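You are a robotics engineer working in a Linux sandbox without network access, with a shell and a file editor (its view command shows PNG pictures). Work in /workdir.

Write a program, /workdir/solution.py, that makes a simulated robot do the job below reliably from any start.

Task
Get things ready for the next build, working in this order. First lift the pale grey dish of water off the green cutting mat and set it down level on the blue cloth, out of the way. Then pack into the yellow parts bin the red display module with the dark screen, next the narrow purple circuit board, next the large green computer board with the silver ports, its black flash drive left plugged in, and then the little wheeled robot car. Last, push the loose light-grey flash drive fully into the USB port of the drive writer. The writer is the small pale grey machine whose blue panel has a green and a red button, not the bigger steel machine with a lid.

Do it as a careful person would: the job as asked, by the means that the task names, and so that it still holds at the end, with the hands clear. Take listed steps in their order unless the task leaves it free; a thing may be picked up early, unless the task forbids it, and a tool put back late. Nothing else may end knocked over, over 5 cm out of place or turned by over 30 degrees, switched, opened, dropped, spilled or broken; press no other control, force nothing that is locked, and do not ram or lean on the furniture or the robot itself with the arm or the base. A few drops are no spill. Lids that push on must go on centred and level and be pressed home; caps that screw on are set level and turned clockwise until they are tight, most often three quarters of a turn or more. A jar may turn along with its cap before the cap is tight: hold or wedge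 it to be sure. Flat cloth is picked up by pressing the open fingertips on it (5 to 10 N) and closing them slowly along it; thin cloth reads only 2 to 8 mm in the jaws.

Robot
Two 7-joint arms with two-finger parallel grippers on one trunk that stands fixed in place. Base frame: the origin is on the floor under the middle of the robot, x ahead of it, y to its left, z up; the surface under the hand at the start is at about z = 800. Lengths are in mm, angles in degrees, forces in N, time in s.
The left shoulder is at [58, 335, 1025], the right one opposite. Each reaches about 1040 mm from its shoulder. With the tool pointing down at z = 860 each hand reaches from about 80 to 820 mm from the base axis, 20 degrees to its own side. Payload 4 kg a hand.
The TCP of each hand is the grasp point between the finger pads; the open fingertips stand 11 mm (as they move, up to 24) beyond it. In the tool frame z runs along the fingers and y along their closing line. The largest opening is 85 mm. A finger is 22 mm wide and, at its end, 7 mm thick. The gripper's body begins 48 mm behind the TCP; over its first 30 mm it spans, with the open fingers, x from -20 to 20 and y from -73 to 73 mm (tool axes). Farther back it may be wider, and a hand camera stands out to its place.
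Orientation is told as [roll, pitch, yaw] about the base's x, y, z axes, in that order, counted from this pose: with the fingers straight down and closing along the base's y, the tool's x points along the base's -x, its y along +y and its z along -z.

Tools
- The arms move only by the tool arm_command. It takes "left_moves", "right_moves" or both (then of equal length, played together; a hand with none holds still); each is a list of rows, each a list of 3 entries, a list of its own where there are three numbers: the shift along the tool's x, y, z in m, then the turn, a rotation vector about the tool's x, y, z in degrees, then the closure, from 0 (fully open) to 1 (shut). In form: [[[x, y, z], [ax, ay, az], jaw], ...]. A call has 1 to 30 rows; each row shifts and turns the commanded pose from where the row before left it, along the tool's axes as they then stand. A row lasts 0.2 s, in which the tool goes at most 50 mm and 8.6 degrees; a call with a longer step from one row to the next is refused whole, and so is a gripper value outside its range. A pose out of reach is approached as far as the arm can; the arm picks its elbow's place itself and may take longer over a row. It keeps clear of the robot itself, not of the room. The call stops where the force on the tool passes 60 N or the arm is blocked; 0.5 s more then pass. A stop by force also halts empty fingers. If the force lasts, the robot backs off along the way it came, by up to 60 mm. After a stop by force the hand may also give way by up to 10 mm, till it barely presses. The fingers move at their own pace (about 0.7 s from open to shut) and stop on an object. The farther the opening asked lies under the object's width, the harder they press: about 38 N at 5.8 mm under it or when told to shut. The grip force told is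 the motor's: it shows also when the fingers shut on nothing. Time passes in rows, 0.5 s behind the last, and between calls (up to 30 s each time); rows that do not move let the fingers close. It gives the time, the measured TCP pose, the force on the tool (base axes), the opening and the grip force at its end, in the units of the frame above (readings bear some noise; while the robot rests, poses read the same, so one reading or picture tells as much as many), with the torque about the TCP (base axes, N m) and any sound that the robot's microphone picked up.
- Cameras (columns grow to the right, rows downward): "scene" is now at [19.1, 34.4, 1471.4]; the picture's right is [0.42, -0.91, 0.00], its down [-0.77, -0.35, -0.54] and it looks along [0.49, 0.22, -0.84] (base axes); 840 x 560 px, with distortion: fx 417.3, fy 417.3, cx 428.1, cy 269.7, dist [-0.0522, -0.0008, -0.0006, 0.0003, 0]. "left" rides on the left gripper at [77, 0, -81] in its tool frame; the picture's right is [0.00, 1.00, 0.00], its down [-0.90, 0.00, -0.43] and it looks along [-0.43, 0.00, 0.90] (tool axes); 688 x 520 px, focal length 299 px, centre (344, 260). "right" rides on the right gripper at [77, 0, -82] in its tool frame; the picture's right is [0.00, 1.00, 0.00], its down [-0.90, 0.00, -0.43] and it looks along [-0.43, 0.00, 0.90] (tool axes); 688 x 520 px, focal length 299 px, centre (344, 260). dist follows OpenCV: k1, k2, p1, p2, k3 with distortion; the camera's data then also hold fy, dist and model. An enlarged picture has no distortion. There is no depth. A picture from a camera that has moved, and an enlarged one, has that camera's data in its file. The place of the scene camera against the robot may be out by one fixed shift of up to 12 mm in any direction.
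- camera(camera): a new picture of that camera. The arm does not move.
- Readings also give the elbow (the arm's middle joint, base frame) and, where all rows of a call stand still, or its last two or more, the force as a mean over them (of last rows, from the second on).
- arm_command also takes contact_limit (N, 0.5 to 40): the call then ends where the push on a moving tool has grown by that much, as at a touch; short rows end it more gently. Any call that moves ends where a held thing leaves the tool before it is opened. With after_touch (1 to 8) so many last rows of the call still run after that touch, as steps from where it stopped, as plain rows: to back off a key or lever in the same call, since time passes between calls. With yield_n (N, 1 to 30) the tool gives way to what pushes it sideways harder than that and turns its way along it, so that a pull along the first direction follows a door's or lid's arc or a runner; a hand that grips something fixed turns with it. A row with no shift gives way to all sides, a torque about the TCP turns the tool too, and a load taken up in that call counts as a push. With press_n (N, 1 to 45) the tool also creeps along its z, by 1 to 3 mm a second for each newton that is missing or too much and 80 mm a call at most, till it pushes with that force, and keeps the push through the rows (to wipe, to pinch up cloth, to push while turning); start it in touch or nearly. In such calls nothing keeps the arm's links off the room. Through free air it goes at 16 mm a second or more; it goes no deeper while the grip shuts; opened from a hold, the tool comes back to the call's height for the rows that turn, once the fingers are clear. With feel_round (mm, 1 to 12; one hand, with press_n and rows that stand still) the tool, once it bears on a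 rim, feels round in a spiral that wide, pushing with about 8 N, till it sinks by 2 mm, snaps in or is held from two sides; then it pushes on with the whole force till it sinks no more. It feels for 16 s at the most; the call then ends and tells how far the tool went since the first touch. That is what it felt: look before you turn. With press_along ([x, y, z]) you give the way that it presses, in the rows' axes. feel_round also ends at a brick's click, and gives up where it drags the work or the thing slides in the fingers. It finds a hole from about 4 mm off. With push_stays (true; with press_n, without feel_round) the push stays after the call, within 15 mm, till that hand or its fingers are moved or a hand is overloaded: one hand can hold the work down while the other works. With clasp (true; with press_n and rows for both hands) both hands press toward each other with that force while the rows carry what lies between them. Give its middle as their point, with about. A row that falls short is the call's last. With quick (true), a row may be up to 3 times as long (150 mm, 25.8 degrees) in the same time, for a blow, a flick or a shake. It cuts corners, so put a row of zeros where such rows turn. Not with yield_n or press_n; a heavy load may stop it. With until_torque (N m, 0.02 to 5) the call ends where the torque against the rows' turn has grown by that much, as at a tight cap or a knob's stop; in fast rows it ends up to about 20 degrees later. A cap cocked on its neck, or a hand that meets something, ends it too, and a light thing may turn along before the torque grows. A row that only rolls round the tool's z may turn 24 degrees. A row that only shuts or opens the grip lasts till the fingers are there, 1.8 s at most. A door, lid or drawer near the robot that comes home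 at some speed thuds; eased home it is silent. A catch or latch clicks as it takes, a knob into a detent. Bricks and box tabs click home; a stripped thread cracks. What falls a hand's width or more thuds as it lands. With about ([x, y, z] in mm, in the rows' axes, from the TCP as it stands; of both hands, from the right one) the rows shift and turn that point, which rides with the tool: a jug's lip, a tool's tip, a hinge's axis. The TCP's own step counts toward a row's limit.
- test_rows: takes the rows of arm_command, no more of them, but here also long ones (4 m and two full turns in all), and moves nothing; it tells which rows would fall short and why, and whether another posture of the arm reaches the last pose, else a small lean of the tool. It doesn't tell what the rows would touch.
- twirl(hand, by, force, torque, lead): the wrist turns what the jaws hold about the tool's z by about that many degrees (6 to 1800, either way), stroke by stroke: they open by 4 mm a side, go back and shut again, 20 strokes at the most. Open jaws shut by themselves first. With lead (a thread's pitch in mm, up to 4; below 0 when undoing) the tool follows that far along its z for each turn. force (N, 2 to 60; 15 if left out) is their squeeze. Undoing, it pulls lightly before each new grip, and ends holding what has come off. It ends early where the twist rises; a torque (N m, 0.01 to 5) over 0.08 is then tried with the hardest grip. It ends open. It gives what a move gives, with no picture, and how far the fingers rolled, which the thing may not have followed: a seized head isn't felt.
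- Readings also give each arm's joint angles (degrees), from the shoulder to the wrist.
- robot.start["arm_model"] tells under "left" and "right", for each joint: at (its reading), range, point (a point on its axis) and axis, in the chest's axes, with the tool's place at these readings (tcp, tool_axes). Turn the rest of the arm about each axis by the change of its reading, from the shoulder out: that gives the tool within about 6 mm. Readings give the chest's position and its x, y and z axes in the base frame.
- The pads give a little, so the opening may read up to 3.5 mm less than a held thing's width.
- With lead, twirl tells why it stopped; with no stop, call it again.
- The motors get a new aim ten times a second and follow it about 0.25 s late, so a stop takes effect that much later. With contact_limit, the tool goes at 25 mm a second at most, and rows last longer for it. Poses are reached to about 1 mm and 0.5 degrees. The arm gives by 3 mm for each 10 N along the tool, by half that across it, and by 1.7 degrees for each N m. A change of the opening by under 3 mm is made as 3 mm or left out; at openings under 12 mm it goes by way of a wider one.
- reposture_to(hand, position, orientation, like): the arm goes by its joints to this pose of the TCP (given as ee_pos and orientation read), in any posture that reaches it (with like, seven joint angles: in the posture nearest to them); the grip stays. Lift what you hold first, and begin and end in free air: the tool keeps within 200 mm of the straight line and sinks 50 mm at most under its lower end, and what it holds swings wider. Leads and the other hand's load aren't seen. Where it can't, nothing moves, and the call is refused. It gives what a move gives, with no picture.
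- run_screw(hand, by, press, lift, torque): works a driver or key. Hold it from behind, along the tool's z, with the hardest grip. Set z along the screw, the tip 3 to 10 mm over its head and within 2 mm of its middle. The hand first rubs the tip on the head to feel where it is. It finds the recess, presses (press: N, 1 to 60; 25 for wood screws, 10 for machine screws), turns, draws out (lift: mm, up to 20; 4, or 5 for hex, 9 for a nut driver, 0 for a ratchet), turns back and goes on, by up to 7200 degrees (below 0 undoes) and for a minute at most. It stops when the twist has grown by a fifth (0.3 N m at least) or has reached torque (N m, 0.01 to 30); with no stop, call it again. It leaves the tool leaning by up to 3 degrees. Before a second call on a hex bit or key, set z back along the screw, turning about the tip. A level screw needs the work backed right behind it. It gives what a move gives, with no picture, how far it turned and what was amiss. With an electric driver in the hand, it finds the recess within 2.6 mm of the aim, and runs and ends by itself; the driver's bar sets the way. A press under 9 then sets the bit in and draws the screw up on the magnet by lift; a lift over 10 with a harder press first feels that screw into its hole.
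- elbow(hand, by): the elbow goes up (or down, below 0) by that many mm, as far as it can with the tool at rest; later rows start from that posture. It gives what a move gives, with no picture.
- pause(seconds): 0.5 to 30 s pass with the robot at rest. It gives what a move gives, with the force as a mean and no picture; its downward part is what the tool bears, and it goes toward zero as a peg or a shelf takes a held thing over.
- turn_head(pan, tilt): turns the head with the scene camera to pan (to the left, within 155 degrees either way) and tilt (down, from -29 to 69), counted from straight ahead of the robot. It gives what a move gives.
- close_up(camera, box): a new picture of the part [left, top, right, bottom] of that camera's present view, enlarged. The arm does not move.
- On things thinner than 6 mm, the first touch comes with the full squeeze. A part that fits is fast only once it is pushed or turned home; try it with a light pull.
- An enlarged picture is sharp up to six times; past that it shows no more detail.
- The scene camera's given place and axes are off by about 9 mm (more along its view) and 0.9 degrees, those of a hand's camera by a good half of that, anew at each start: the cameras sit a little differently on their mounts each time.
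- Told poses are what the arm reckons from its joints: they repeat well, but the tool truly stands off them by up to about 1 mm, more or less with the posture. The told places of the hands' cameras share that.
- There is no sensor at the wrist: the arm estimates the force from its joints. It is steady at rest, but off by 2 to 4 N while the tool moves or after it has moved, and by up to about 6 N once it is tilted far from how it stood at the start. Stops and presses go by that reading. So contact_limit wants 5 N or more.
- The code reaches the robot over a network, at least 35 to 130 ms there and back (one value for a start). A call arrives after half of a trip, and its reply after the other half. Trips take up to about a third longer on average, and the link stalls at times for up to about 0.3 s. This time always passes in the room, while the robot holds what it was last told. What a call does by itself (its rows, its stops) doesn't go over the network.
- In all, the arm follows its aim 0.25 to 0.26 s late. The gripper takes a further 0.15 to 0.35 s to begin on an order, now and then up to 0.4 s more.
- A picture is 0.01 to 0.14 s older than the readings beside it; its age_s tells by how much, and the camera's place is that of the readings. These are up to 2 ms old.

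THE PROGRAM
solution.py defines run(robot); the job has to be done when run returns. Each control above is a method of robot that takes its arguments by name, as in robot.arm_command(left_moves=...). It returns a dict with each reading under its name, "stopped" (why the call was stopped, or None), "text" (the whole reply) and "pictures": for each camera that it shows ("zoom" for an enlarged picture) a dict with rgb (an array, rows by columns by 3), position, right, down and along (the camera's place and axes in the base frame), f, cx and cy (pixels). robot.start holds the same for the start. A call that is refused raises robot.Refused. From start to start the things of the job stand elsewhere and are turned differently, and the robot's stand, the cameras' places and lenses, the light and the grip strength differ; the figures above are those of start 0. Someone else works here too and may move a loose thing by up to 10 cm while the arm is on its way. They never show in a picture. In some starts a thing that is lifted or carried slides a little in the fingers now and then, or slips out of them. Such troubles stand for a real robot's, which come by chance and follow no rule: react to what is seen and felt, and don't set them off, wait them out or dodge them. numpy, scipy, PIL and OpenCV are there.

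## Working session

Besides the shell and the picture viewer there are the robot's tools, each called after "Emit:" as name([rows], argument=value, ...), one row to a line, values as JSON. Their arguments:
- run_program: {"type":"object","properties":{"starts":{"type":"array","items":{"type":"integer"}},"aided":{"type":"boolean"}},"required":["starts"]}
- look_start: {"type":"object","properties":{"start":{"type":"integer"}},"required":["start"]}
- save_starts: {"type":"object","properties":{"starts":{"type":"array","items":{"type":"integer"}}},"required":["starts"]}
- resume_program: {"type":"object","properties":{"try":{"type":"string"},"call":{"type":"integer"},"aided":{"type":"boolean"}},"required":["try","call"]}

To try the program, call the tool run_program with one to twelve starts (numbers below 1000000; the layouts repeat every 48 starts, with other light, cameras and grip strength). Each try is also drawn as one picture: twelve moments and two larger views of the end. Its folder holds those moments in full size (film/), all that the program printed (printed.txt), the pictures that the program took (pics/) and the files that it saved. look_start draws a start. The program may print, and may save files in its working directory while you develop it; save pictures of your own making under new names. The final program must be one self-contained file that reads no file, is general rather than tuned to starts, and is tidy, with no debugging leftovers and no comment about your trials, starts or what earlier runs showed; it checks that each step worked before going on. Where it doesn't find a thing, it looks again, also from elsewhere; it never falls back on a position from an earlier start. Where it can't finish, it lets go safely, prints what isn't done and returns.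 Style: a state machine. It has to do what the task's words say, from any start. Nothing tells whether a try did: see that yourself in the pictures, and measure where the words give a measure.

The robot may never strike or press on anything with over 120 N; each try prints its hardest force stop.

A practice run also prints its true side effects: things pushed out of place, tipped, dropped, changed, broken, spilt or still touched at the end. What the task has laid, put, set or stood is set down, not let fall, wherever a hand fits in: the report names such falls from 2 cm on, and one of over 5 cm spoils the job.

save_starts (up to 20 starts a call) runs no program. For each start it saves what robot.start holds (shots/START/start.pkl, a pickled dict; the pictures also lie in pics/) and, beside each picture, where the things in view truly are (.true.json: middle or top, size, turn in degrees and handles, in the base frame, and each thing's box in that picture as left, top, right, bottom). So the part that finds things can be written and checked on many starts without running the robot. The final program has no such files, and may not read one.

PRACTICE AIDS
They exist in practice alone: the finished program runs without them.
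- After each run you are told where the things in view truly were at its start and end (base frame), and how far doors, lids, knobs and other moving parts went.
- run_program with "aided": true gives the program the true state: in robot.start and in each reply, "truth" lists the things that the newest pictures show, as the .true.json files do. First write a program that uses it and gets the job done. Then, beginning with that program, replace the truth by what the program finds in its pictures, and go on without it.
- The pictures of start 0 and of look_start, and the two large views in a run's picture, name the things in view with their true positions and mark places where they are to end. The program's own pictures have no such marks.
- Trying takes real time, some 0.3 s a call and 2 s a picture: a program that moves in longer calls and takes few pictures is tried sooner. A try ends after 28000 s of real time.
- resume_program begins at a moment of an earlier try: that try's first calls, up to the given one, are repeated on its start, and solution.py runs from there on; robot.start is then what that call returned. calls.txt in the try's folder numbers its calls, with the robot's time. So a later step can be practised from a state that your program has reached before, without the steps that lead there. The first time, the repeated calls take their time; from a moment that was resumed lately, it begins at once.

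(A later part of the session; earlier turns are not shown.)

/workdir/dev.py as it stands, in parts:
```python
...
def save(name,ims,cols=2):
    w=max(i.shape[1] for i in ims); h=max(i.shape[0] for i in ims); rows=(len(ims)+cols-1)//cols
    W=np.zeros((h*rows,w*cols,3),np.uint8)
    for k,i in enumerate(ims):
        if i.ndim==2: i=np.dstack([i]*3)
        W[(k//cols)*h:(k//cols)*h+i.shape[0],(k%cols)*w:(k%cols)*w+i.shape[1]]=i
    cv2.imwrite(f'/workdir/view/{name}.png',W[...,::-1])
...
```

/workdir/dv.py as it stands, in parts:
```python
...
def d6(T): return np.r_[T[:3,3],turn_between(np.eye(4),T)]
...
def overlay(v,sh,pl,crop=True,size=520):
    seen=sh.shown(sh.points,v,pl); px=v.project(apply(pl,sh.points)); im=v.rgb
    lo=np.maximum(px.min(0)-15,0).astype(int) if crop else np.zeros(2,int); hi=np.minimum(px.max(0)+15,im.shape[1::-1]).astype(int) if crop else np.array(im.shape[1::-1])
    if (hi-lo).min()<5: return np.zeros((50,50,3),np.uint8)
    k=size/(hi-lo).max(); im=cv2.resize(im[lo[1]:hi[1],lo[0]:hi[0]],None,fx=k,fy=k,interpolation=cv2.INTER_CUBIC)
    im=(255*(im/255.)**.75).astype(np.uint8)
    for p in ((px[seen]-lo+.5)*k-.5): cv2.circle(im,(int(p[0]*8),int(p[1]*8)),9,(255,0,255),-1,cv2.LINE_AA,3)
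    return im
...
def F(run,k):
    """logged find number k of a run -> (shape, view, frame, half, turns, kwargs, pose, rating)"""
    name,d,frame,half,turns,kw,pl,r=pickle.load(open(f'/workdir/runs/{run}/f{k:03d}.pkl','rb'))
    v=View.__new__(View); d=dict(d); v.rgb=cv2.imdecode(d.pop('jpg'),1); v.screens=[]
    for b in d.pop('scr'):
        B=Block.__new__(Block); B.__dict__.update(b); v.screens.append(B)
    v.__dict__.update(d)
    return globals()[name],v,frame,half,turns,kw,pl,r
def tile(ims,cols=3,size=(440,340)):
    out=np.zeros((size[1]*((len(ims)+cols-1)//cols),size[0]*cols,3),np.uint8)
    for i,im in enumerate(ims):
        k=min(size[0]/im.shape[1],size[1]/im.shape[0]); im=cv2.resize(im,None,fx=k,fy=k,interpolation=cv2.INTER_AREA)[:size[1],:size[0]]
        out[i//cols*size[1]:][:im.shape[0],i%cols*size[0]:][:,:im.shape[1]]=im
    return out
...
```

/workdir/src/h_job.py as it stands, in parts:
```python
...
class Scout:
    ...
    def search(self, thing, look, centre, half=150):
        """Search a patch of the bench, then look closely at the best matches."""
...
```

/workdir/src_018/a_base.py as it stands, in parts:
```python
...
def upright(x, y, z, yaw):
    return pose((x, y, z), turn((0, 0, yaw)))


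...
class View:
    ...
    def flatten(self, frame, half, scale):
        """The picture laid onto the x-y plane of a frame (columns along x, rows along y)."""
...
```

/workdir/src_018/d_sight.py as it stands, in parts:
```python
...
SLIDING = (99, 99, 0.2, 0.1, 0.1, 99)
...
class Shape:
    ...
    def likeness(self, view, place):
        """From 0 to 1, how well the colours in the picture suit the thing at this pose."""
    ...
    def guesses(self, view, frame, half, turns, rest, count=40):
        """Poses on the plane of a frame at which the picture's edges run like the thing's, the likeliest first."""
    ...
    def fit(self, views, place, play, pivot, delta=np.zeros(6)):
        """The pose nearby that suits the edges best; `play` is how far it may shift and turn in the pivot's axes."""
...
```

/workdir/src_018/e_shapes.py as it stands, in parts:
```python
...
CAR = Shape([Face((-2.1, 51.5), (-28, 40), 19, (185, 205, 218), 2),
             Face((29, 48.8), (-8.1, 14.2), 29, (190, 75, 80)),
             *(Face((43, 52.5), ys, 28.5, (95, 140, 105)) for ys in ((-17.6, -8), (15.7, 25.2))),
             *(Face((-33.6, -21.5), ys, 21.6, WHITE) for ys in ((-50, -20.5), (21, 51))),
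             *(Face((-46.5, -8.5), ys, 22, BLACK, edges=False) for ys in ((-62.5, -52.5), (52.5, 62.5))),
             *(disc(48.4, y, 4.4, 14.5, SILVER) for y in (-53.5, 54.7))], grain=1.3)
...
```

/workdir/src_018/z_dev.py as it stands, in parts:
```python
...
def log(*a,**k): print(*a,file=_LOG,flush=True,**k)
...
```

View /workdir/view/f.png

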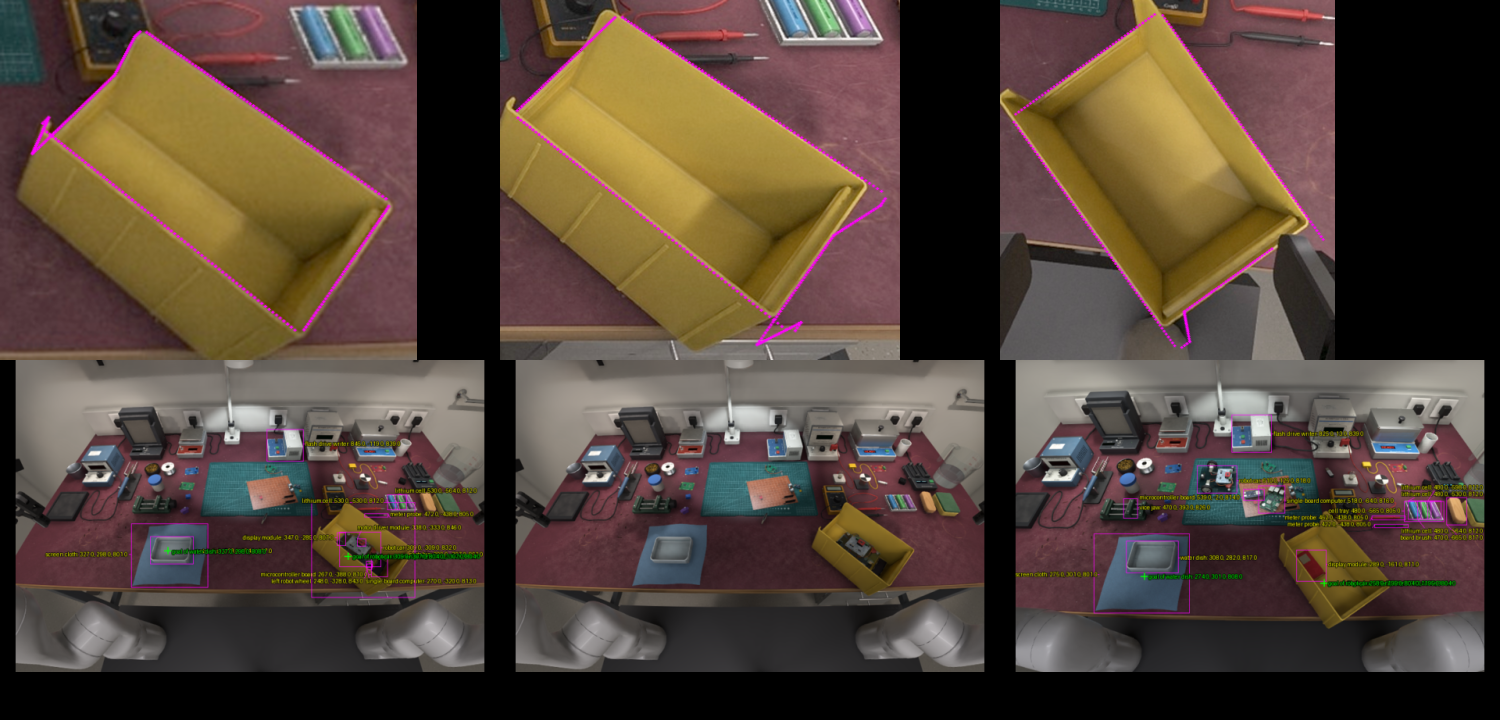

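```bash
cd /workdir; python - <<'E'
from dv import *
sh,v,frame,half,turns,kw,pl,r=F('020_start62',4)
for g in sh.guesses(v,frame,half,turns,np.eye(4))[:6]:
    f=sh.fit([v],g,SLIDING,g); print(d6(g).round(0),'%.2f'%sh.likeness(v,g),'->',d6(f.pose).round(0),'%.2f'%f.rating)
g=upright(312,-303,800,132); f=sh.fit([v],g,SLIDING,g); print('true',d6(f.pose).round(0),f.rating,sh.likeness(v,g))
ims=[]
for k in (117,118):
    sh,v,_,_,_,_,pl,rt=F('020_start62',k)
    ims.append(v.flatten(upright(456,-22,803,0),45,4.5)[0])
sh,v,_,_,_,_,pl,rt=F('020_start62',117); ims.append(overlay(v,sh,pl,True,400))
import re
k=[int(re.search(r'find#(\d+)',l)[1]) for l in open('runs/020_start79/log.txt') if 'BIN' in l and 'find#' in l][6]
sh,v,_,_,_,_,pl,rt=F('020_start79',k); print(k); ims.append(v.flatten(upright(289,-161,812,-149),(65,65),3.1)[0])
save('f',[tile(ims,4,(400,400))],1)
E
```

```text
[ 312. -298.  800.    0.    0.  -49.] 0.87 -> [ 314. -299.  800.    0.    0.  -48.] 0.52
[ 312. -298.  800.    0.    0.  131.] 0.81 -> [ 314. -299.  800.    0.   -0.  132.] 0.57
[ 304. -306.  800.    0.    0.  -47.] 0.89 -> [ 305. -307.  800.    0.    0.  -48.] 0.59
[ 304. -306.  800.    0.    0.  133.] 0.76 -> [ 304. -307.  800.    0.   -0.  132.] 0.33
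[ 322. -290.  800.    0.    0.  131.] 0.82 -> [ 324. -289.  800.    0.   -0.  132.] 0.49
[ 322. -290.  800.    0.    0.  -49.] 0.81 -> [ 323. -291.  800.    0.    0.  -48.] 0.38
true [ 313. -300.  800.    0.   -0.  132.] 0.5818355994582229 0.7915230527976491
37
```

View /workdir/view/f.png

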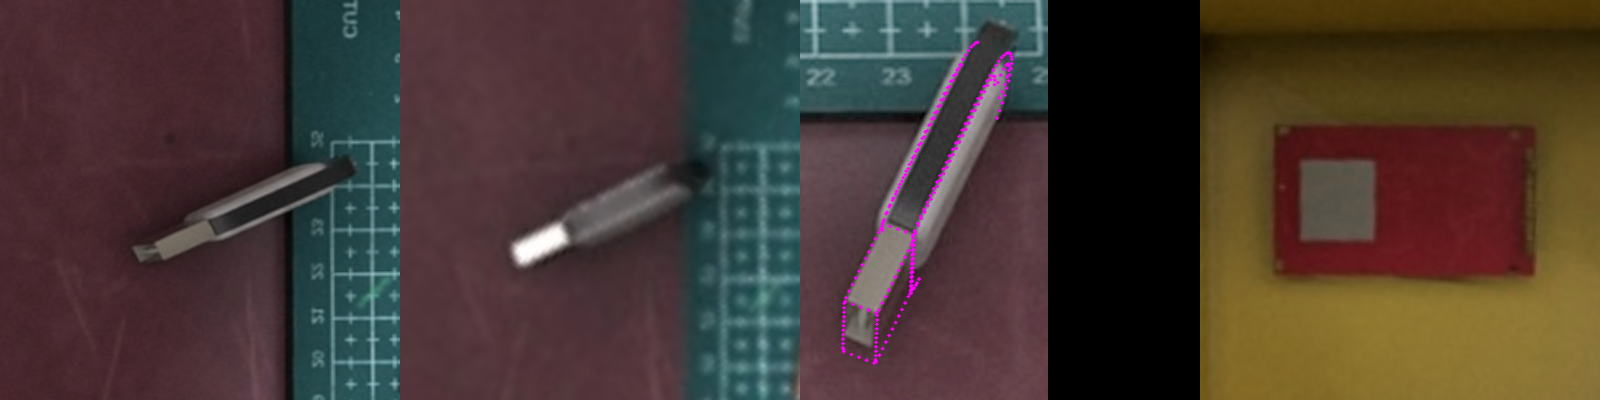

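```bash
cd /workdir
cat shots/*/pics/*.true.json | grep -o '"name": "[^"]*"' | sort | uniq -c | sort -rn | awk '{$2="";print}' | tr -d '"' | paste -sd';' | cut -c1-1500; python - <<'E'
from dv import *
ims=[]
for r,k in (('020_start62',104),('020_start62',107),('020_start56',None)):
    if k is None:
        import re
        k=[int(re.search(r'find#(\d+)',l)[1]) for l in open(f'runs/{r}/log.txt') if 'find#' in l and ' CAR ' in l][-1]
    ims.append(F(r,k)[1].rgb)
save('f',[tile(ims,3,(480,363))],1)
E
```

```text
144  water dish;144  single-board computer;144  screen cloth;144  robot car;144  microcontroller board;144  flash drive writer;144  display module;144  board bin;129  parts bin;111  servo motor;108  multimeter dial;96  probe lead;87  vice screw;84  ultrasonic distance sensor;78  relay;72  left robot wheel;63  small lithium cell;60  multimeter;54  vice jaw;42  flash drive;39  touch sensor;30  robot power switch;24  charger module;21  board vice;18  motor driver module;12  pasted circuit board;9  spacer pot lid;9  perforated circuit board;3  task lamp arm;3  meter probe
```

View /workdir/view/f.png

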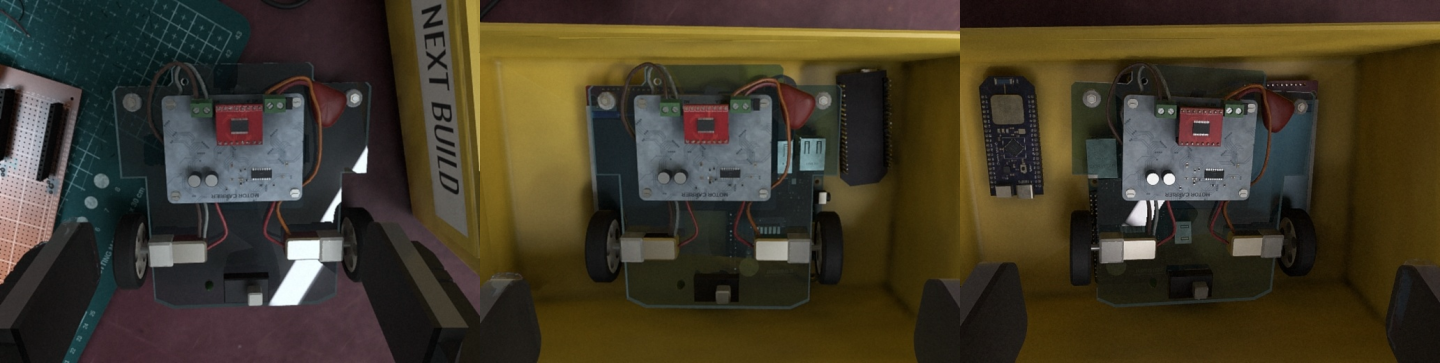

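```bash
cd /workdir; ls; wc -l src/*.py solution.py
```

```text
__pycache__
bintest.py
build.sh
caltest.py
caltest2.py
dbg.py
dd.py
dev.py
dtest.py
dv.py
lg
mock.py
mockrun.py
mont.py
mr
pics
plan48.py
plan48.txt
rall.py
refine.py
runs
shots
solution.py
src
src_017
src_018
start0
summ.py
summ2.py
view
why.py
wit.py
   220 src/a_base.py
   188 src/b_arm.py
   211 src/c_space.py
   248 src/d_sight.py
    71 src/e_shapes.py
   152 src/f_things.py
   184 src/g_hand.py
   646 src/h_job.py
    22 src/kin0.py
    24 src/x1.py
    31 src/x2.py
    26 src/x3.py
    23 src/x4.py
    51 src/x5.py
    42 src/x6.py
    92 src/x7.py
    52 src/xlib.py
    46 src/z_dev.py
  1966 solution.py
  4295 total
```

```bash
cd /workdir; cat src/h_job.py
```

```text
# ---------------------------------------------------------------- finding things on the bench

class Scout:
    """Keeps the things' poses up to date, with the head camera and, where that fails, the hands' cameras."""

    def __init__(self, link, things, hands):
        self.things, self.hands = things, hands
        self.head = Camera(link, "scene")
        self.decoys = []
        self.covers = {}

    def overview(self, points):
        view = self.head.close_up(points)
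        for hand in self.hands:
            view.screens += hand.arm.bulk() + (hand.held.blocks(hand.load_pose) if hand.held else [])
        return view

    def search(self, thing, look, centre, half=150):
        """Search a patch of the bench, then look closely at the best matches."""
        view = look(patch(centre, half + 0.7 * thing.shape.radius))
        view.screens += self.decoys
        frame, fits = upright(centre[0], centre[1], BENCH + (4 if thing.grips else 0), 0), []
        for rest in thing.rests[:2]:
            found = thing.shape.find(view, frame, half, rest=rest, play=SLIDING)
            if found.rating > 0.5 * thing.sure:
                closer = look(thing.surroundings(found.pose, 25))
                found = thing.shape.find(closer, levelled(found.pose @ inverse(rest)), 20, rest=rest, play=SLIDING)
            fits.append(found)
        return thing.accept(most_likely(fits))

    def search_by_hand(self, thing, centre):
        for hand in sorted(self.hands, key=lambda hand: -hand.arm.sign * centre[1]):
            if not hand.held and hand.look_from_above(patch(centre, 150), 330):
                found = self.search(thing, hand.look, centre)
                hand.pilot.park()
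                return found
        return False

    def locate(self, thing, hint=None):
        """Look round the hint or the last known place, then farther and farther from it."""
        hint = (thing.pose[:3, 3] if hint is None else hint)[:2]
        grid = sorted(itertools.product((330, 590, 850), (-390, -130, 130, 390)), key=lambda c: np.linalg.norm(c - hint))
        for centres in ([hint], grid[:4], grid[4:]):
            if any(self.search(thing, self.overview, centre) for centre in centres):
                return True
            if any(self.search_by_hand(thing, centre) for centre in centres[:4]):
                return True
        return False

    def require(self, thing, hint=None):
        if not self.locate(thing, hint):
            raise Trouble(f"the {thing.name} is not to be seen")

    def refit(self, thing, view, half=25, turns=12, play=STANDING, share=1.0):
        """Find the thing again near its known pose; tells whether it is there."""
        return thing.accept(thing.shape.find(view, thing.stance, half, turns, thing.rest, play), share)

    def pinpoint(self, thing, view):
        """Find the thing in a hand's view; it may lie on something, and so be nearer to the head than it seemed."""
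        stance = thing.stance
        sight = self.head.whole.told[:3, 3] - stance[:3, 3]
        fits = []
        for height in (0, 12, 25, 40, 55):
            frame = shifted(stance, height * sight / sight[2])
            fits += [thing.shape.find(view, frame, 25, 12, rest) for rest in thing.rests[:2]]
            if most_likely(fits).rating > 1.2 * thing.sure:
                break
        return thing.accept(most_likely(fits))

    def gauge(self, thing):
        """Measure a thing that was found from afar with a free hand's camera, from straight above."""
        for hand in sorted(self.hands, key=lambda hand: -hand.arm.sign * thing.pose[1, 3]):
            view = not hand.held and hand.look_from_above(thing.surroundings(thing.pose, 30), 330)
            if view:
                found = self.refit(thing, view, play=(99, 99, 1, 0.1, 0.1, 99))
                hand.pilot.park()
                if found:
                    return

    def colours_round(self, frame):
        """The head camera's view and colours of a grid on the bench, and which of its cells show."""
        ticks = np.arange(-340, 341, 4.0)
        grid = apply(frame, [(x, y, 0) for x in ticks for y in ticks])
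        view = self.overview(grid)
        colours = sample(cv2.GaussianBlur(view.rgb, (0, 0), 1.2), view.project(grid))[:, 0].astype(float)
        return view, colours.reshape(len(ticks), -1, 3), view.shows(grid).reshape(len(ticks), -1)

    def mark_goal(self, goal, hint=None):
        """Find a goal, and note where its colour is seen so that a later move of it shows."""
        self.require(goal, hint)
        if goal is self.things.bin:
            self.gauge(goal)
        goal.pose = levelled(goal.pose)
        if goal is not self.things.writer:
            view, colours, shown = self.colours_round(goal.pose)
            colour = np.median(sample(view.rgb, view.project(apply(goal.pose, goal.shape.spots)))[:, 0], axis=0)
            covered = ~shown | (colour_gaps(colours, colour)[0] < 0.22)
            self.covers[goal.name] = goal.pose, colour, cv2.dilate(covered.astype(np.uint8), np.ones((3, 3), np.uint8)) > 0

    def check_goal(self, goal):
        """The cloth's or the bin's colour must not be seen where it was not before."""
        frame, colour, covered = self.covers[goal.name]
        _, colours, shown = self.colours_round(frame)
        tint, light = colour_gaps(colours, colour)
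        fresh = shown & ~covered & (tint < 0.13) & (np.abs(light) < 0.8)
        log('   fresh', fresh.sum(), cv2.erode(fresh.astype(np.uint8), np.ones((2, 2), np.uint8)).sum(), 'shown', shown.sum(), 'covered', covered.sum()) #dev
        if cv2.erode(fresh.astype(np.uint8), np.ones((2, 2), np.uint8)).sum() > 15:
            raise Trouble(f"the {goal.name} is no longer where it was")

    def free_places(self, thing):
        """Bare places on the bench in front of the mat, with room for the thing and the fingers."""
        radius = thing.shape.radius + 25
        others = [other for other in vars(self.things).values() if other not in (thing, self.things.mat)]
        view = self.overview(patch(apply(self.things.mat.pose, (-200, 0, 0)), 280))
        for x, y in itertools.product((-170 - radius, -120, -280), (0, 70, -70, 140, -140)):
            frame = upright(*apply(self.things.mat.pose, (x, y, 0))[:2], BENCH, 0)
            flat = tones(cv2.medianBlur(view.flatten(frame, radius, 0.4)[0], 5))
            bare = np.percentile(np.linalg.norm(flat - np.median(flat, axis=(0, 1)), axis=2), 99) < 16
            if bare and all(gap(other.blocks(other.pose), frame[:3, 3] + 10 * UP) > radius for other in others):
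                yield frame


# ---------------------------------------------------------------- choosing hand, grip and place

NOWHERE = -100.0


class Planner:
    """Rates grips and places by the room they leave and the reach they spare."""

    def __init__(self, things, room, hands, errands):
        self.things, self.room, self.hands, self.errands = things, room, hands, errands
        self.berths = {}

    def other(self, hand):
        return self.hands[hand is self.hands[0]]

    def neighbours(self, thing, place):
        return [other for other in self.errands if other is not thing
                and distance(other.pose, place) < thing.shape.radius + other.shape.radius + 20]

    def finger_room(self, thing, place, hold):
        blocks = hand_blocks(hold.opening, place @ hold.pose)
        room = min((gap(blocks[:8], other.tops) for other in self.neighbours(thing, place)), default=np.inf)
        walls = bin_walls(self.things.bin.pose) + self.things.writer.blocks(self.things.writer.pose)
        return min(room, gap(walls, outline(blocks, 15)))

    def ease(self, hand, place, hold, height):
        """Up to 2, how easily the arm stands at a pose and above it; None where it cannot."""
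        target = place @ hold.pose
        comfort = hand.arm.chain.slack(target) / 50
        if comfort > 0.15:
            comfort = min(comfort, hand.pilot.comfort(shifted(target, height * UP), 4, hold.release, alone=True))
        return 2 - 6 * (1 - comfort) ** 2 if comfort > 0.15 else None

    def stowings(self, thing, hold):
        """Poses of the thing in the bin's frame, each with the room that it and the hand have there."""
        key = (thing.name, hold.pose.tobytes())
        if key not in self.berths:
            walls = bin_walls(np.eye(4))
            points = np.vstack([thing.points, outline(hand_blocks(hold.opening, hold.pose), 10)])
            self.berths[key] = []
            for (along, roll), yaw in itertools.product(thing.berths, (0, 180)):
                place = pose((0, along, 0), turn((roll, 0, 0)) @ turn((0, 0, yaw)))
                place[2, 3] = FLOOR - apply(place, points)[:, 2].min()
                shifts = np.arange(-36, 37, 2.0)
                rooms = np.min([wall.gaps(apply(place, points) + shifts[:, None, None] * [1, 0, 0]) for wall in walls], axis=0)
                best = np.argmax(np.minimum(rooms, 15).min(axis=1) + 0.1 * np.minimum(rooms, 15).mean(axis=1))
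                self.berths[key].append((shifted(place, (shifts[best], 0, 0)), rooms[best].min()))
        return self.berths[key]

    def seats(self, port, hold):
        """The drive fully in the port, either way round."""
        for yaw in (90, -90):
            place = port @ upright(0, 0, 0, yaw) @ pose((0, 0, 11), turn((0, 90, 0))) @ inverse(DRIVE_AXIS)
            yield Spot(place, gap(self.room.obstacles(), outline(hand_blocks(hold.release, place @ hold.pose), 10)), 30)

    def spots(self, thing, hold):
        goal = thing.goal
        if goal is self.things.cloth:
            return [Spot(upright(goal.pose[0, 3] + ahead, goal.pose[1, 3], BENCH + 3.5, heading(thing.pose) + yaw),
                         5 - abs(yaw) / 150 - ahead / 25, Hand.HOVER) for ahead in (0, 15) for yaw in range(-135, 181, 45)]
        if goal is self.things.bin:
            return [Spot(goal.pose @ place, room, RIM + 14) for place, room in self.stowings(thing, hold)]
        return self.seats(goal.pose @ PORT_ON_WRITER, hold)

    def best_spot(self, hand, hold, spots):
        """The best of these spots for a hand with this grip, after its merit; None where none will do."""
        options = [(min(spot.room, 5) + ease, spot) for spot in spots
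                   if spot.room > 1 and (ease := self.ease(hand, spot.pose, hold, spot.height)) is not None]
        return max(options, key=lambda option: option[0], default=None)

    def meeting(self, giver, given, taken):
        """A pose of the drive between the arms at which both hands reach their grips, or None."""
        taker = self.other(giver)
        fingers = np.array([given.pose[:3, 2], taken.pose[:3, 2], given.pose[:3, 0]])
        for height, dip, x in itertools.product((980, 1050), (45, 20, 70, 0), (500, 580)):
            ahead = turn((0, dip, 0))[:, 0]
            ways = [ahead - [0, hand.arm.sign, 0] for hand in (giver, taker)] + [ahead]
            axes = Rotation.align_vectors(ways, fingers, [1, 1, 0.01])[0].as_matrix()
            place = pose((x, self.things.mat.pose[1, 3], height), axes)
            if all(hand.pilot.comfort(place @ hold.pose, 20, hold.opening, alone=True) > 0.5
                   for hand, hold in ((giver, given), (taker, taken))):
                return place
        return None

    @staticmethod
    def room_between(given, taken):
        """How near two hands come that hold the drive in these grips."""
        return min(gap(hand_blocks(given.width, given.pose), outline(hand_blocks(width, taken.pose), 6))
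                   for width in (taken.width, taken.opening))

    def onward_grip(self, giver, given, relays=1):
        """The grip in which the other hand best takes over the drive, after its merit; None where there is none."""
        taker, drive, options = self.other(giver), self.things.drive, []
        for taken in TAIL_GRIPS + PLUG_END_GRIPS * relays:
            if self.room_between(given, taken) > 1.5:
                if any(taken is other for other in TAIL_GRIPS):
                    found = self.best_spot(taker, taken, self.spots(drive, taken))
                else:
                    found = self.onward_grip(taker, taken, 0)
                if found:
                    options.append((found[0] - 1.5 - 0.05 * len(options), taken))
        options.sort(key=lambda option: -option[0])
        return next((option for option in options if self.meeting(giver, given, option[1]) is not None), None)

    def outlook(self, hand, thing, hold):
        """The merit of the best way to the goal from this grip."""
        found = self.best_spot(hand, hold, self.spots(thing, hold))
        if found is None and thing is self.things.drive:
            found = self.onward_grip(hand, hold)
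        return found[0] if found else NOWHERE

    def picks(self, thing, place):
        """The hands and grips that can lift the thing from a pose, the best first; those that lead nowhere come last."""
        options = []
        for hand, hold in itertools.product(self.hands, [hold for hold in thing.grips if points_down(place @ hold.pose)]):
            room = self.finger_room(thing, place, hold)
            if room > -1 and (ease := self.ease(hand, place, hold, Hand.HOVER)) is not None:
                options.append((2 * min(room, 4) + ease + self.outlook(hand, thing, hold), hand, hold))
        return sorted(options, key=lambda option: -option[0])


# ---------------------------------------------------------------- the job

class Job:
    """The state machine: each state does one step, checks it, and names the next state."""

    MOST_TROUBLES, MOST_STEPS = 10, 70

    def __init__(self, robot):
        self.link = Link(robot)
        self.things = things = make_things()
        self.room = Room(things)
        self.hands = [Hand(self.link, side, self.room) for side in ("left", "right")]
        self.errands = [things.dish, things.display, things.purple, things.green, things.car, things.drive]
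        self.scout = Scout(self.link, things, self.hands)
        self.planner = Planner(things, self.room, self.hands, self.errands)
        self.hand = self.hold = None
        self.prepared = False
        self.begin_errand()

    def begin_errand(self):
        self.troubles = self.troubles_at_grasp = self.steps = 0
        self.delivered = False
        self.forget()

    def forget(self):
        """Give the places that were found wanting another chance."""
        self.mirages, self.fumbles, self.scout.decoys = [], [], []
        for hand in self.hands:
            hand.pilot.dead_ends = []

    @property
    def thing(self):
        return self.errands[0]

    def run(self):
        state = self.survey
        while state:
            self.steps += 1
            if self.troubles > self.MOST_TROUBLES or self.steps > self.MOST_STEPS:
                state = self.give_up
            try:
                state = state()
            except (Trouble, ValueError, cv2.error) as trouble:
                print(f"{state.__name__}: {trouble}")
< truncated lines 290-340 >
...for fumble in self.fumbles))
        self.planner.other(self.hand).pilot.park()
        if self.hand.pilot.wound_up:
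            self.hand.pilot.unwind()
        self.hand.arm.set_width(self.hold.opening)
        return self.approach

    def approach(self):
        """Hover over the thing and measure it from there, until the hand stands right above the grip."""
        thing, hand, planner = self.thing, self.hand, self.planner
        hand.pilot.go(shifted(thing.settled @ self.hold.pose, Hand.HOVER * UP))
        view = hand.look(thing.surroundings(thing.pose, 30))
        if not self.scout.pinpoint(thing, view):
            if any(distance(thing.pose, mirage) < 15 for mirage in self.mirages):
                self.scout.decoys += thing.blocks(thing.pose)
            self.mirages.append(thing.pose)
            raise Trouble(f"the {thing.name} is no longer where it was")
        place, planned = thing.settled, self.hold.pose
        if not points_down(place @ planned):
            return self.plan
        for other in planner.neighbours(thing, place):
            self.scout.refit(other, view, 10, 6)
        kin = [hold for hold in thing.grips if angle(hold.pose, planned) < 1 and distance(hold.pose, planned) < 7]
        self.hold = max(kin, key=lambda hold: min(planner.finger_room(thing, place, hold), 4) - 0.05 * distance(hold.pose, planned))
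        hover = shifted(place @ self.hold.pose, Hand.HOVER * UP)
        return self.grasp if distance(hover, hand.arm.pose) < 6 and angle(hover, hand.arm.pose) < 4 else self.approach

    def grasp(self):
        """Go down and shut the fingers; for the thin drive, the fingertips first feel for what it lies on."""
        thing, hand = self.thing, self.hand
        target = thing.settled @ self.hold.pose
        hand.arm.line(shifted(target, 40 * UP), step=10)
        if thing is self.things.drive:
            short = hand.creep(shifted(target, -8 * UP), slow=16) - 10
            hand.retreat(UP)
        else:
            short = hand.creep(target)
        if short > 3.5 or not hand.close_on(self.hold):
            self.fumbles.append(target)
            raise Trouble(f"the fingers did not get round the {thing.name}")
        hand.take_hold(thing, self.hold)
        lift = (Hand.LOW if hand.pilot.spillable else Hand.HOVER) * UP
        hand.refuge = shifted(hand.arm.pose, lift)
        hand.retreat(lift, step=8)
        self.delivered, self.troubles_at_grasp = False, self.troubles
        return self.dispatch

    def check_hold(self):
        """A hand's own camera cannot tell how the small drive sits; that is left to the other hand's."""
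        if self.thing is self.things.drive:
            self.hand.feel_hold()
        else:
            self.hand.check_hold()

    def dispatch(self):
        """With the thing in hand: on to its goal, to the other hand, or to a place where it can be taken anew."""
        thing, hand, planner = self.thing, self.hand, self.planner
        if self.troubles >= self.troubles_at_grasp + 3:
            return self.relay
        self.check_hold()
        if planner.best_spot(hand, hand.grip, planner.spots(thing, hand.grip)):
            return self.aim if thing is self.things.drive else self.deliver
        if thing is self.things.drive and (onward := planner.onward_grip(hand, hand.grip)):
            self.hold = onward[1]
            return self.hand_over
        return self.relay

    def set_down(self, choose, check=lambda: None):
        """Carry the thing over the best spot that `choose` names, measure again, lower it to a touch and let go."""
        thing, hand = self.thing, self.hand
        arm, gently = hand.arm, hand.pilot.spillable
        for attempt in range(5):
            found = self.planner.best_spot(hand, hand.grip, choose())
            if found is None:
                raise Trouble(f"the {thing.name} cannot be set down as it is held")
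            spot = found[1]
            target = spot.pose @ hand.grip.pose
            above = shifted(target, (Hand.LOW if gently else spot.height) * UP)
            if attempt and distance(above, arm.pose) < 6 and angle(above, arm.pose) < 2:
                break
            hand.pilot.go(above, *((12, 2) if gently else (30, 6)))
            self.check_hold()
            check()
        pile, beyond = 26 if thing is self.things.car else 8, 0 if gently else 8
        self.delivered = True
        arm.line(shifted(above, -10 * UP), step=10)
        short = hand.creep(shifted(target, -beyond * UP), slow=pile + 12) - beyond
        hand.feel_hold()
        if short > pile + 6:
            raise Trouble(f"the {thing.name} met something on its way down")
        hand.let_go()
        hand.retreat((spot.height - max(short, 0)) * UP)

    def deliver(self):
        thing, hand = self.thing, self.hand
        goal = thing.goal

        def check():
            self.scout.check_goal(goal)
            if goal is self.things.bin:
                view = hand.look_past_load(goal.surroundings(goal.pose))
                goal.pose = levelled(goal.shape.fit([view], goal.pose, (5, 0.5, 0.1, 0.1, 0.1, 0.5), goal.pose).pose)

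        self.set_down(lambda: self.planner.spots(thing, hand.grip), check)
        return self.verify

    def relay(self):
        """Lay the thing on a bare part of the bench, turned so that it can be taken on from there."""
        thing, hand, planner = self.thing, self.hand, self.planner
        for frame in self.scout.free_places(thing):
            for rest, yaw in itertools.product(thing.rests, (0, 45, -45, 90, -90, 135, -135, 180)):
                place = frame @ upright(0, 0, 0, heading(thing.pose) + yaw) @ rest
                lowest = outline(hand_blocks(hand.grip.width, place @ hand.grip.pose), 20)[:, 2].min()
                spots = [Spot(shifted(place, max(BENCH - lowest, 1.5) * UP), np.inf, Hand.HOVER)]
                if (lowest > BENCH - 10 and planner.best_spot(hand, hand.grip, spots)
                        and any(merit > NOWHERE / 2 for merit, _, _ in planner.picks(thing, place))):
                    self.set_down(lambda: spots)
                    thing.pose, self.delivered = place, False
                    return self.plan
        raise Trouble(f"there is no place to lay down the {thing.name}")

    def arrived(self, thing):
        x, y, z = np.abs(apply(inverse(thing.goal.pose), thing.pose[:3, 3]))
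        if thing.goal is self.things.bin:
            return x < 70 and y < 113 and z < 80
        return thing.goal is self.things.cloth and max(x, y) < 45 and slant(thing.pose) < 5

    def verify(self):
        thing, hand = self.thing, self.hand
        hand.arm.set_width(85)
        thing.pose = levelled(thing.pose)
        view = hand.look(thing.surroundings(thing.pose, 30))
        if not (self.scout.refit(thing, view, play=LYING, share=0.5) and self.arrived(thing)):
            raise Trouble(f"the {thing.name} is not made out where it was set down")
        return self.advance

    def advance(self):
        self.errands.pop(0)
        self.begin_errand()
        return self.plan if self.errands else self.finish

    # ------------------------------------------------------------ the flash drive

    def hand_over(self):
        drive, giver, taken, planner = self.thing, self.hand, self.hold, self.planner
        taker = planner.other(giver)
        taker.pilot.park()
        taker.arm.set_width(taken.opening)
        meeting = planner.meeting(giver, giver.grip, taken)
        giver.pilot.go(meeting @ giver.grip.pose, 30, 6)
        view = taker.look_at_load(giver)
        giver.feel_hold()
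        if view and giver.check_hold_in(view):
            if planner.room_between(giver.grip, taken) < 0 or angle(giver.load_pose, meeting) > 15:
                taker.pilot.park()
                return self.dispatch
        target = giver.load_pose @ taken.pose
        taker.pilot.go(nudged(target, (0, 0, -70, 0, 0, 0)))
        taker.arm.line(nudged(target, (0, 0, -25, 0, 0, 0)), step=10)
        if taker.creep(target) > 3.5 or not taker.close_on(taken):
            taker.retreat(-85 * target[:3, 2])
            raise Trouble("the other hand got no hold of the flash drive")
        taker.take_hold(drive, taken)
        taker.refuge = pose(meeting[:3, 3], tool_axes(180))
        self.hand = taker
        giver.let_go()
        giver.retreat(-85 * giver.arm.pose[:3, 2])
        giver.pilot.park()
        return self.dispatch

    @property
    def port(self):
        return self.things.writer.pose @ PORT_ON_WRITER

    def seat(self):
        """The tool's pose with the held drive fully in the port."""
        found = self.planner.best_spot(self.hand, self.hand.grip, self.planner.seats(self.port, self.hand.grip))
        if found is None:
            raise Trouble("the port cannot be reached with the drive as it is held")
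        return found[1].pose @ self.hand.grip.pose

    def aim(self):
        """Bring the drive near the port and measure the port with the same hand's camera."""
        hand, writer = self.hand, self.things.writer
        port, target = self.port, self.seat()
        ahead = unit(target[:3, 2] * [1, 1, 0])
        perches = [shifted(target, up * UP - back * ahead) for back, up in ((70, 45), (75, 65), (95, 80), (120, 100))]
        hand.pilot.go(next((perch for perch in perches if hand.pilot.comfort(perch, 12)), perches[-1]), 30, 6)
        hand.feel_hold()
        if not self.scout.refit(writer, hand.look_past_load(writer.surroundings(writer.pose, 60)), 110, 30, share=0.85):
            raise Trouble("the drive writer is no longer where it was")
        if distance(port, self.port) > 12:
            return self.dispatch
        view = hand.look_past_load(apply(self.port, 2 * PORT.points))
        found = PORT.find(view, self.port, 4, turns=3, play=(99, 99, 0.7, 0.1, 0.1, 1))
        if found.rating < PORT_SURE:
            raise Trouble("the port is not made out")
        writer.pose = found.pose @ inverse(PORT_ON_WRITER)
        return self.align

    def align(self):
        """Hold the drive over the port, where the other hand's camera sees both in one picture."""
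        hand, port = self.hand, self.port
        hand.pilot.go(shifted(self.seat(), 30 * UP), 12, 2)
        expected = hand.load_pose
        view = self.planner.other(hand).look_at_load(hand, apply(port, PORT.points))
        hand.feel_hold()
        if view:
            found = PORT.find(view, port, 5, turns=3, play=(99, 99, 0.1, 0.1, 0.1, 0.5))
            if found.rating > 0.8 * PORT_SURE:
                view.pose = shifted(view.pose, port[:3, 3] - found.pose[:3, 3])
            if not (hand.check_hold_in(view) and found.rating > 0.8 * PORT_SURE) and self.troubles < 2:
                raise Trouble("the drive and the port are not both made out")
        return self.insert if distance(expected, hand.load_pose) < 3 and angle(expected, hand.load_pose) < 4 else self.align

    def insert(self):
        """Lower the plug into the slot, feeling for it if need be, and press ever harder until it snaps home."""
        hand, target = self.hand, self.seat()
        arm, down = hand.arm, (-self.port[:3, 2] @ target[:3, :3]).tolist()
        self.link.sounds.clear()

        def snapped():
            return any("snap" in sound for sound in self.link.sounds)

        def entered():
            return -6 < arm.pose[2, 3] - target[2, 3] < 8.5

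        arm.line(shifted(target, 18 * UP), step=5)
        hand.creep(shifted(target, 4 * UP), slow=14)
        if not entered():
            arm.follow([], rest=4, press_n=12, press_along=down, feel_round=5)
        for force in (16, 22, 28, 34):
            if entered() and hand.loaded and not snapped():
                arm.follow([], rest=8, press_n=force, press_along=down)
        if not snapped():
            hand.retreat(30 * UP)
            raise Trouble("the flash drive did not snap into the port")
        self.delivered = True
        hand.let_go()
        self.planner.other(hand).pilot.park()
        hand.retreat(35 * UP - 25 * target[:3, 2])
        hand.retreat(-50 * target[:3, 2])
        return self.confirm

    def confirm(self):
        """The drive must be seen standing where it snapped in."""
        drive, hand, writer = self.thing, self.hand, self.things.writer
        hand.arm.set_width(85)
        view = hand.look(drive.surroundings(drive.pose, 15))
        view.screens += writer.blocks(writer.pose)
        frame = square_to(drive.pose[:3, 3], view.pose[:3, 3] - drive.pose[:3, 3])
        if not drive.accept(drive.shape.find(view, frame, 8, 8, inverse(frame) @ drive.pose, (4, 4, 4, 3, 3, 3), drive.pose), 0.6):
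            raise Trouble("the flash drive is not made out in the port")
        return self.advance

    # ------------------------------------------------------------ when a step has failed, and the end

    def recover(self):
        """Back off, then find anew everything that the present errand depends on."""
        for hand in sorted(self.hands, key=lambda hand: hand.loaded):
            hand.withdraw()
        if not self.prepared:
            return self.survey
        if not self.errands:
            return self.finish
        self.scout.mark_goal(self.thing.goal)
        return self.dispatch if self.hand and self.hand.held else self.seek

    def seek(self):
        thing = self.thing
        if not self.scout.locate(thing):
            if not self.delivered:
                self.forget()
                raise Trouble(f"the {thing.name} is not to be seen")
            print(f"the {thing.name} was left at the {thing.goal.name} and is seen nowhere else")
            return self.advance
        if self.arrived(thing):
            return self.advance
        for other in self.planner.neighbours(thing, thing.pose):
            self.scout.search(other, self.scout.overview, other.pose[:3, 3], 110)
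        return self.plan

    def finish(self):
        """Take the hands away; the dish, set down long ago, must still stand on its cloth."""
        dish, cloth = self.things.dish, self.things.cloth
        for hand in self.hands:
            hand.pilot.park()
        if all(self.scout.search(thing, self.scout.overview, thing.pose[:3, 3]) for thing in (cloth, dish)):
            if distance(dish.pose, cloth.pose) > 75:
                self.errands.append(dish)
                raise Trouble("the dish of water is no longer well on the cloth")
        print("all done")

    def give_up(self):
        """Tell what is left to do, set down what is held and take the hands away."""
        for thing in self.errands:
            print(f"not done: the {thing.name} is not at the {thing.goal.name}")
        for hand in sorted(self.hands, key=lambda hand: hand.loaded):
            hand.withdraw()
            if hand.held:
                hand.creep(shifted(hand.arm.pose, (BENCH - hand.arm.pose[2, 3]) * UP), slow=60)
                hand.let_go()
                hand.withdraw()


def run(robot):
    Job(robot).run()
```

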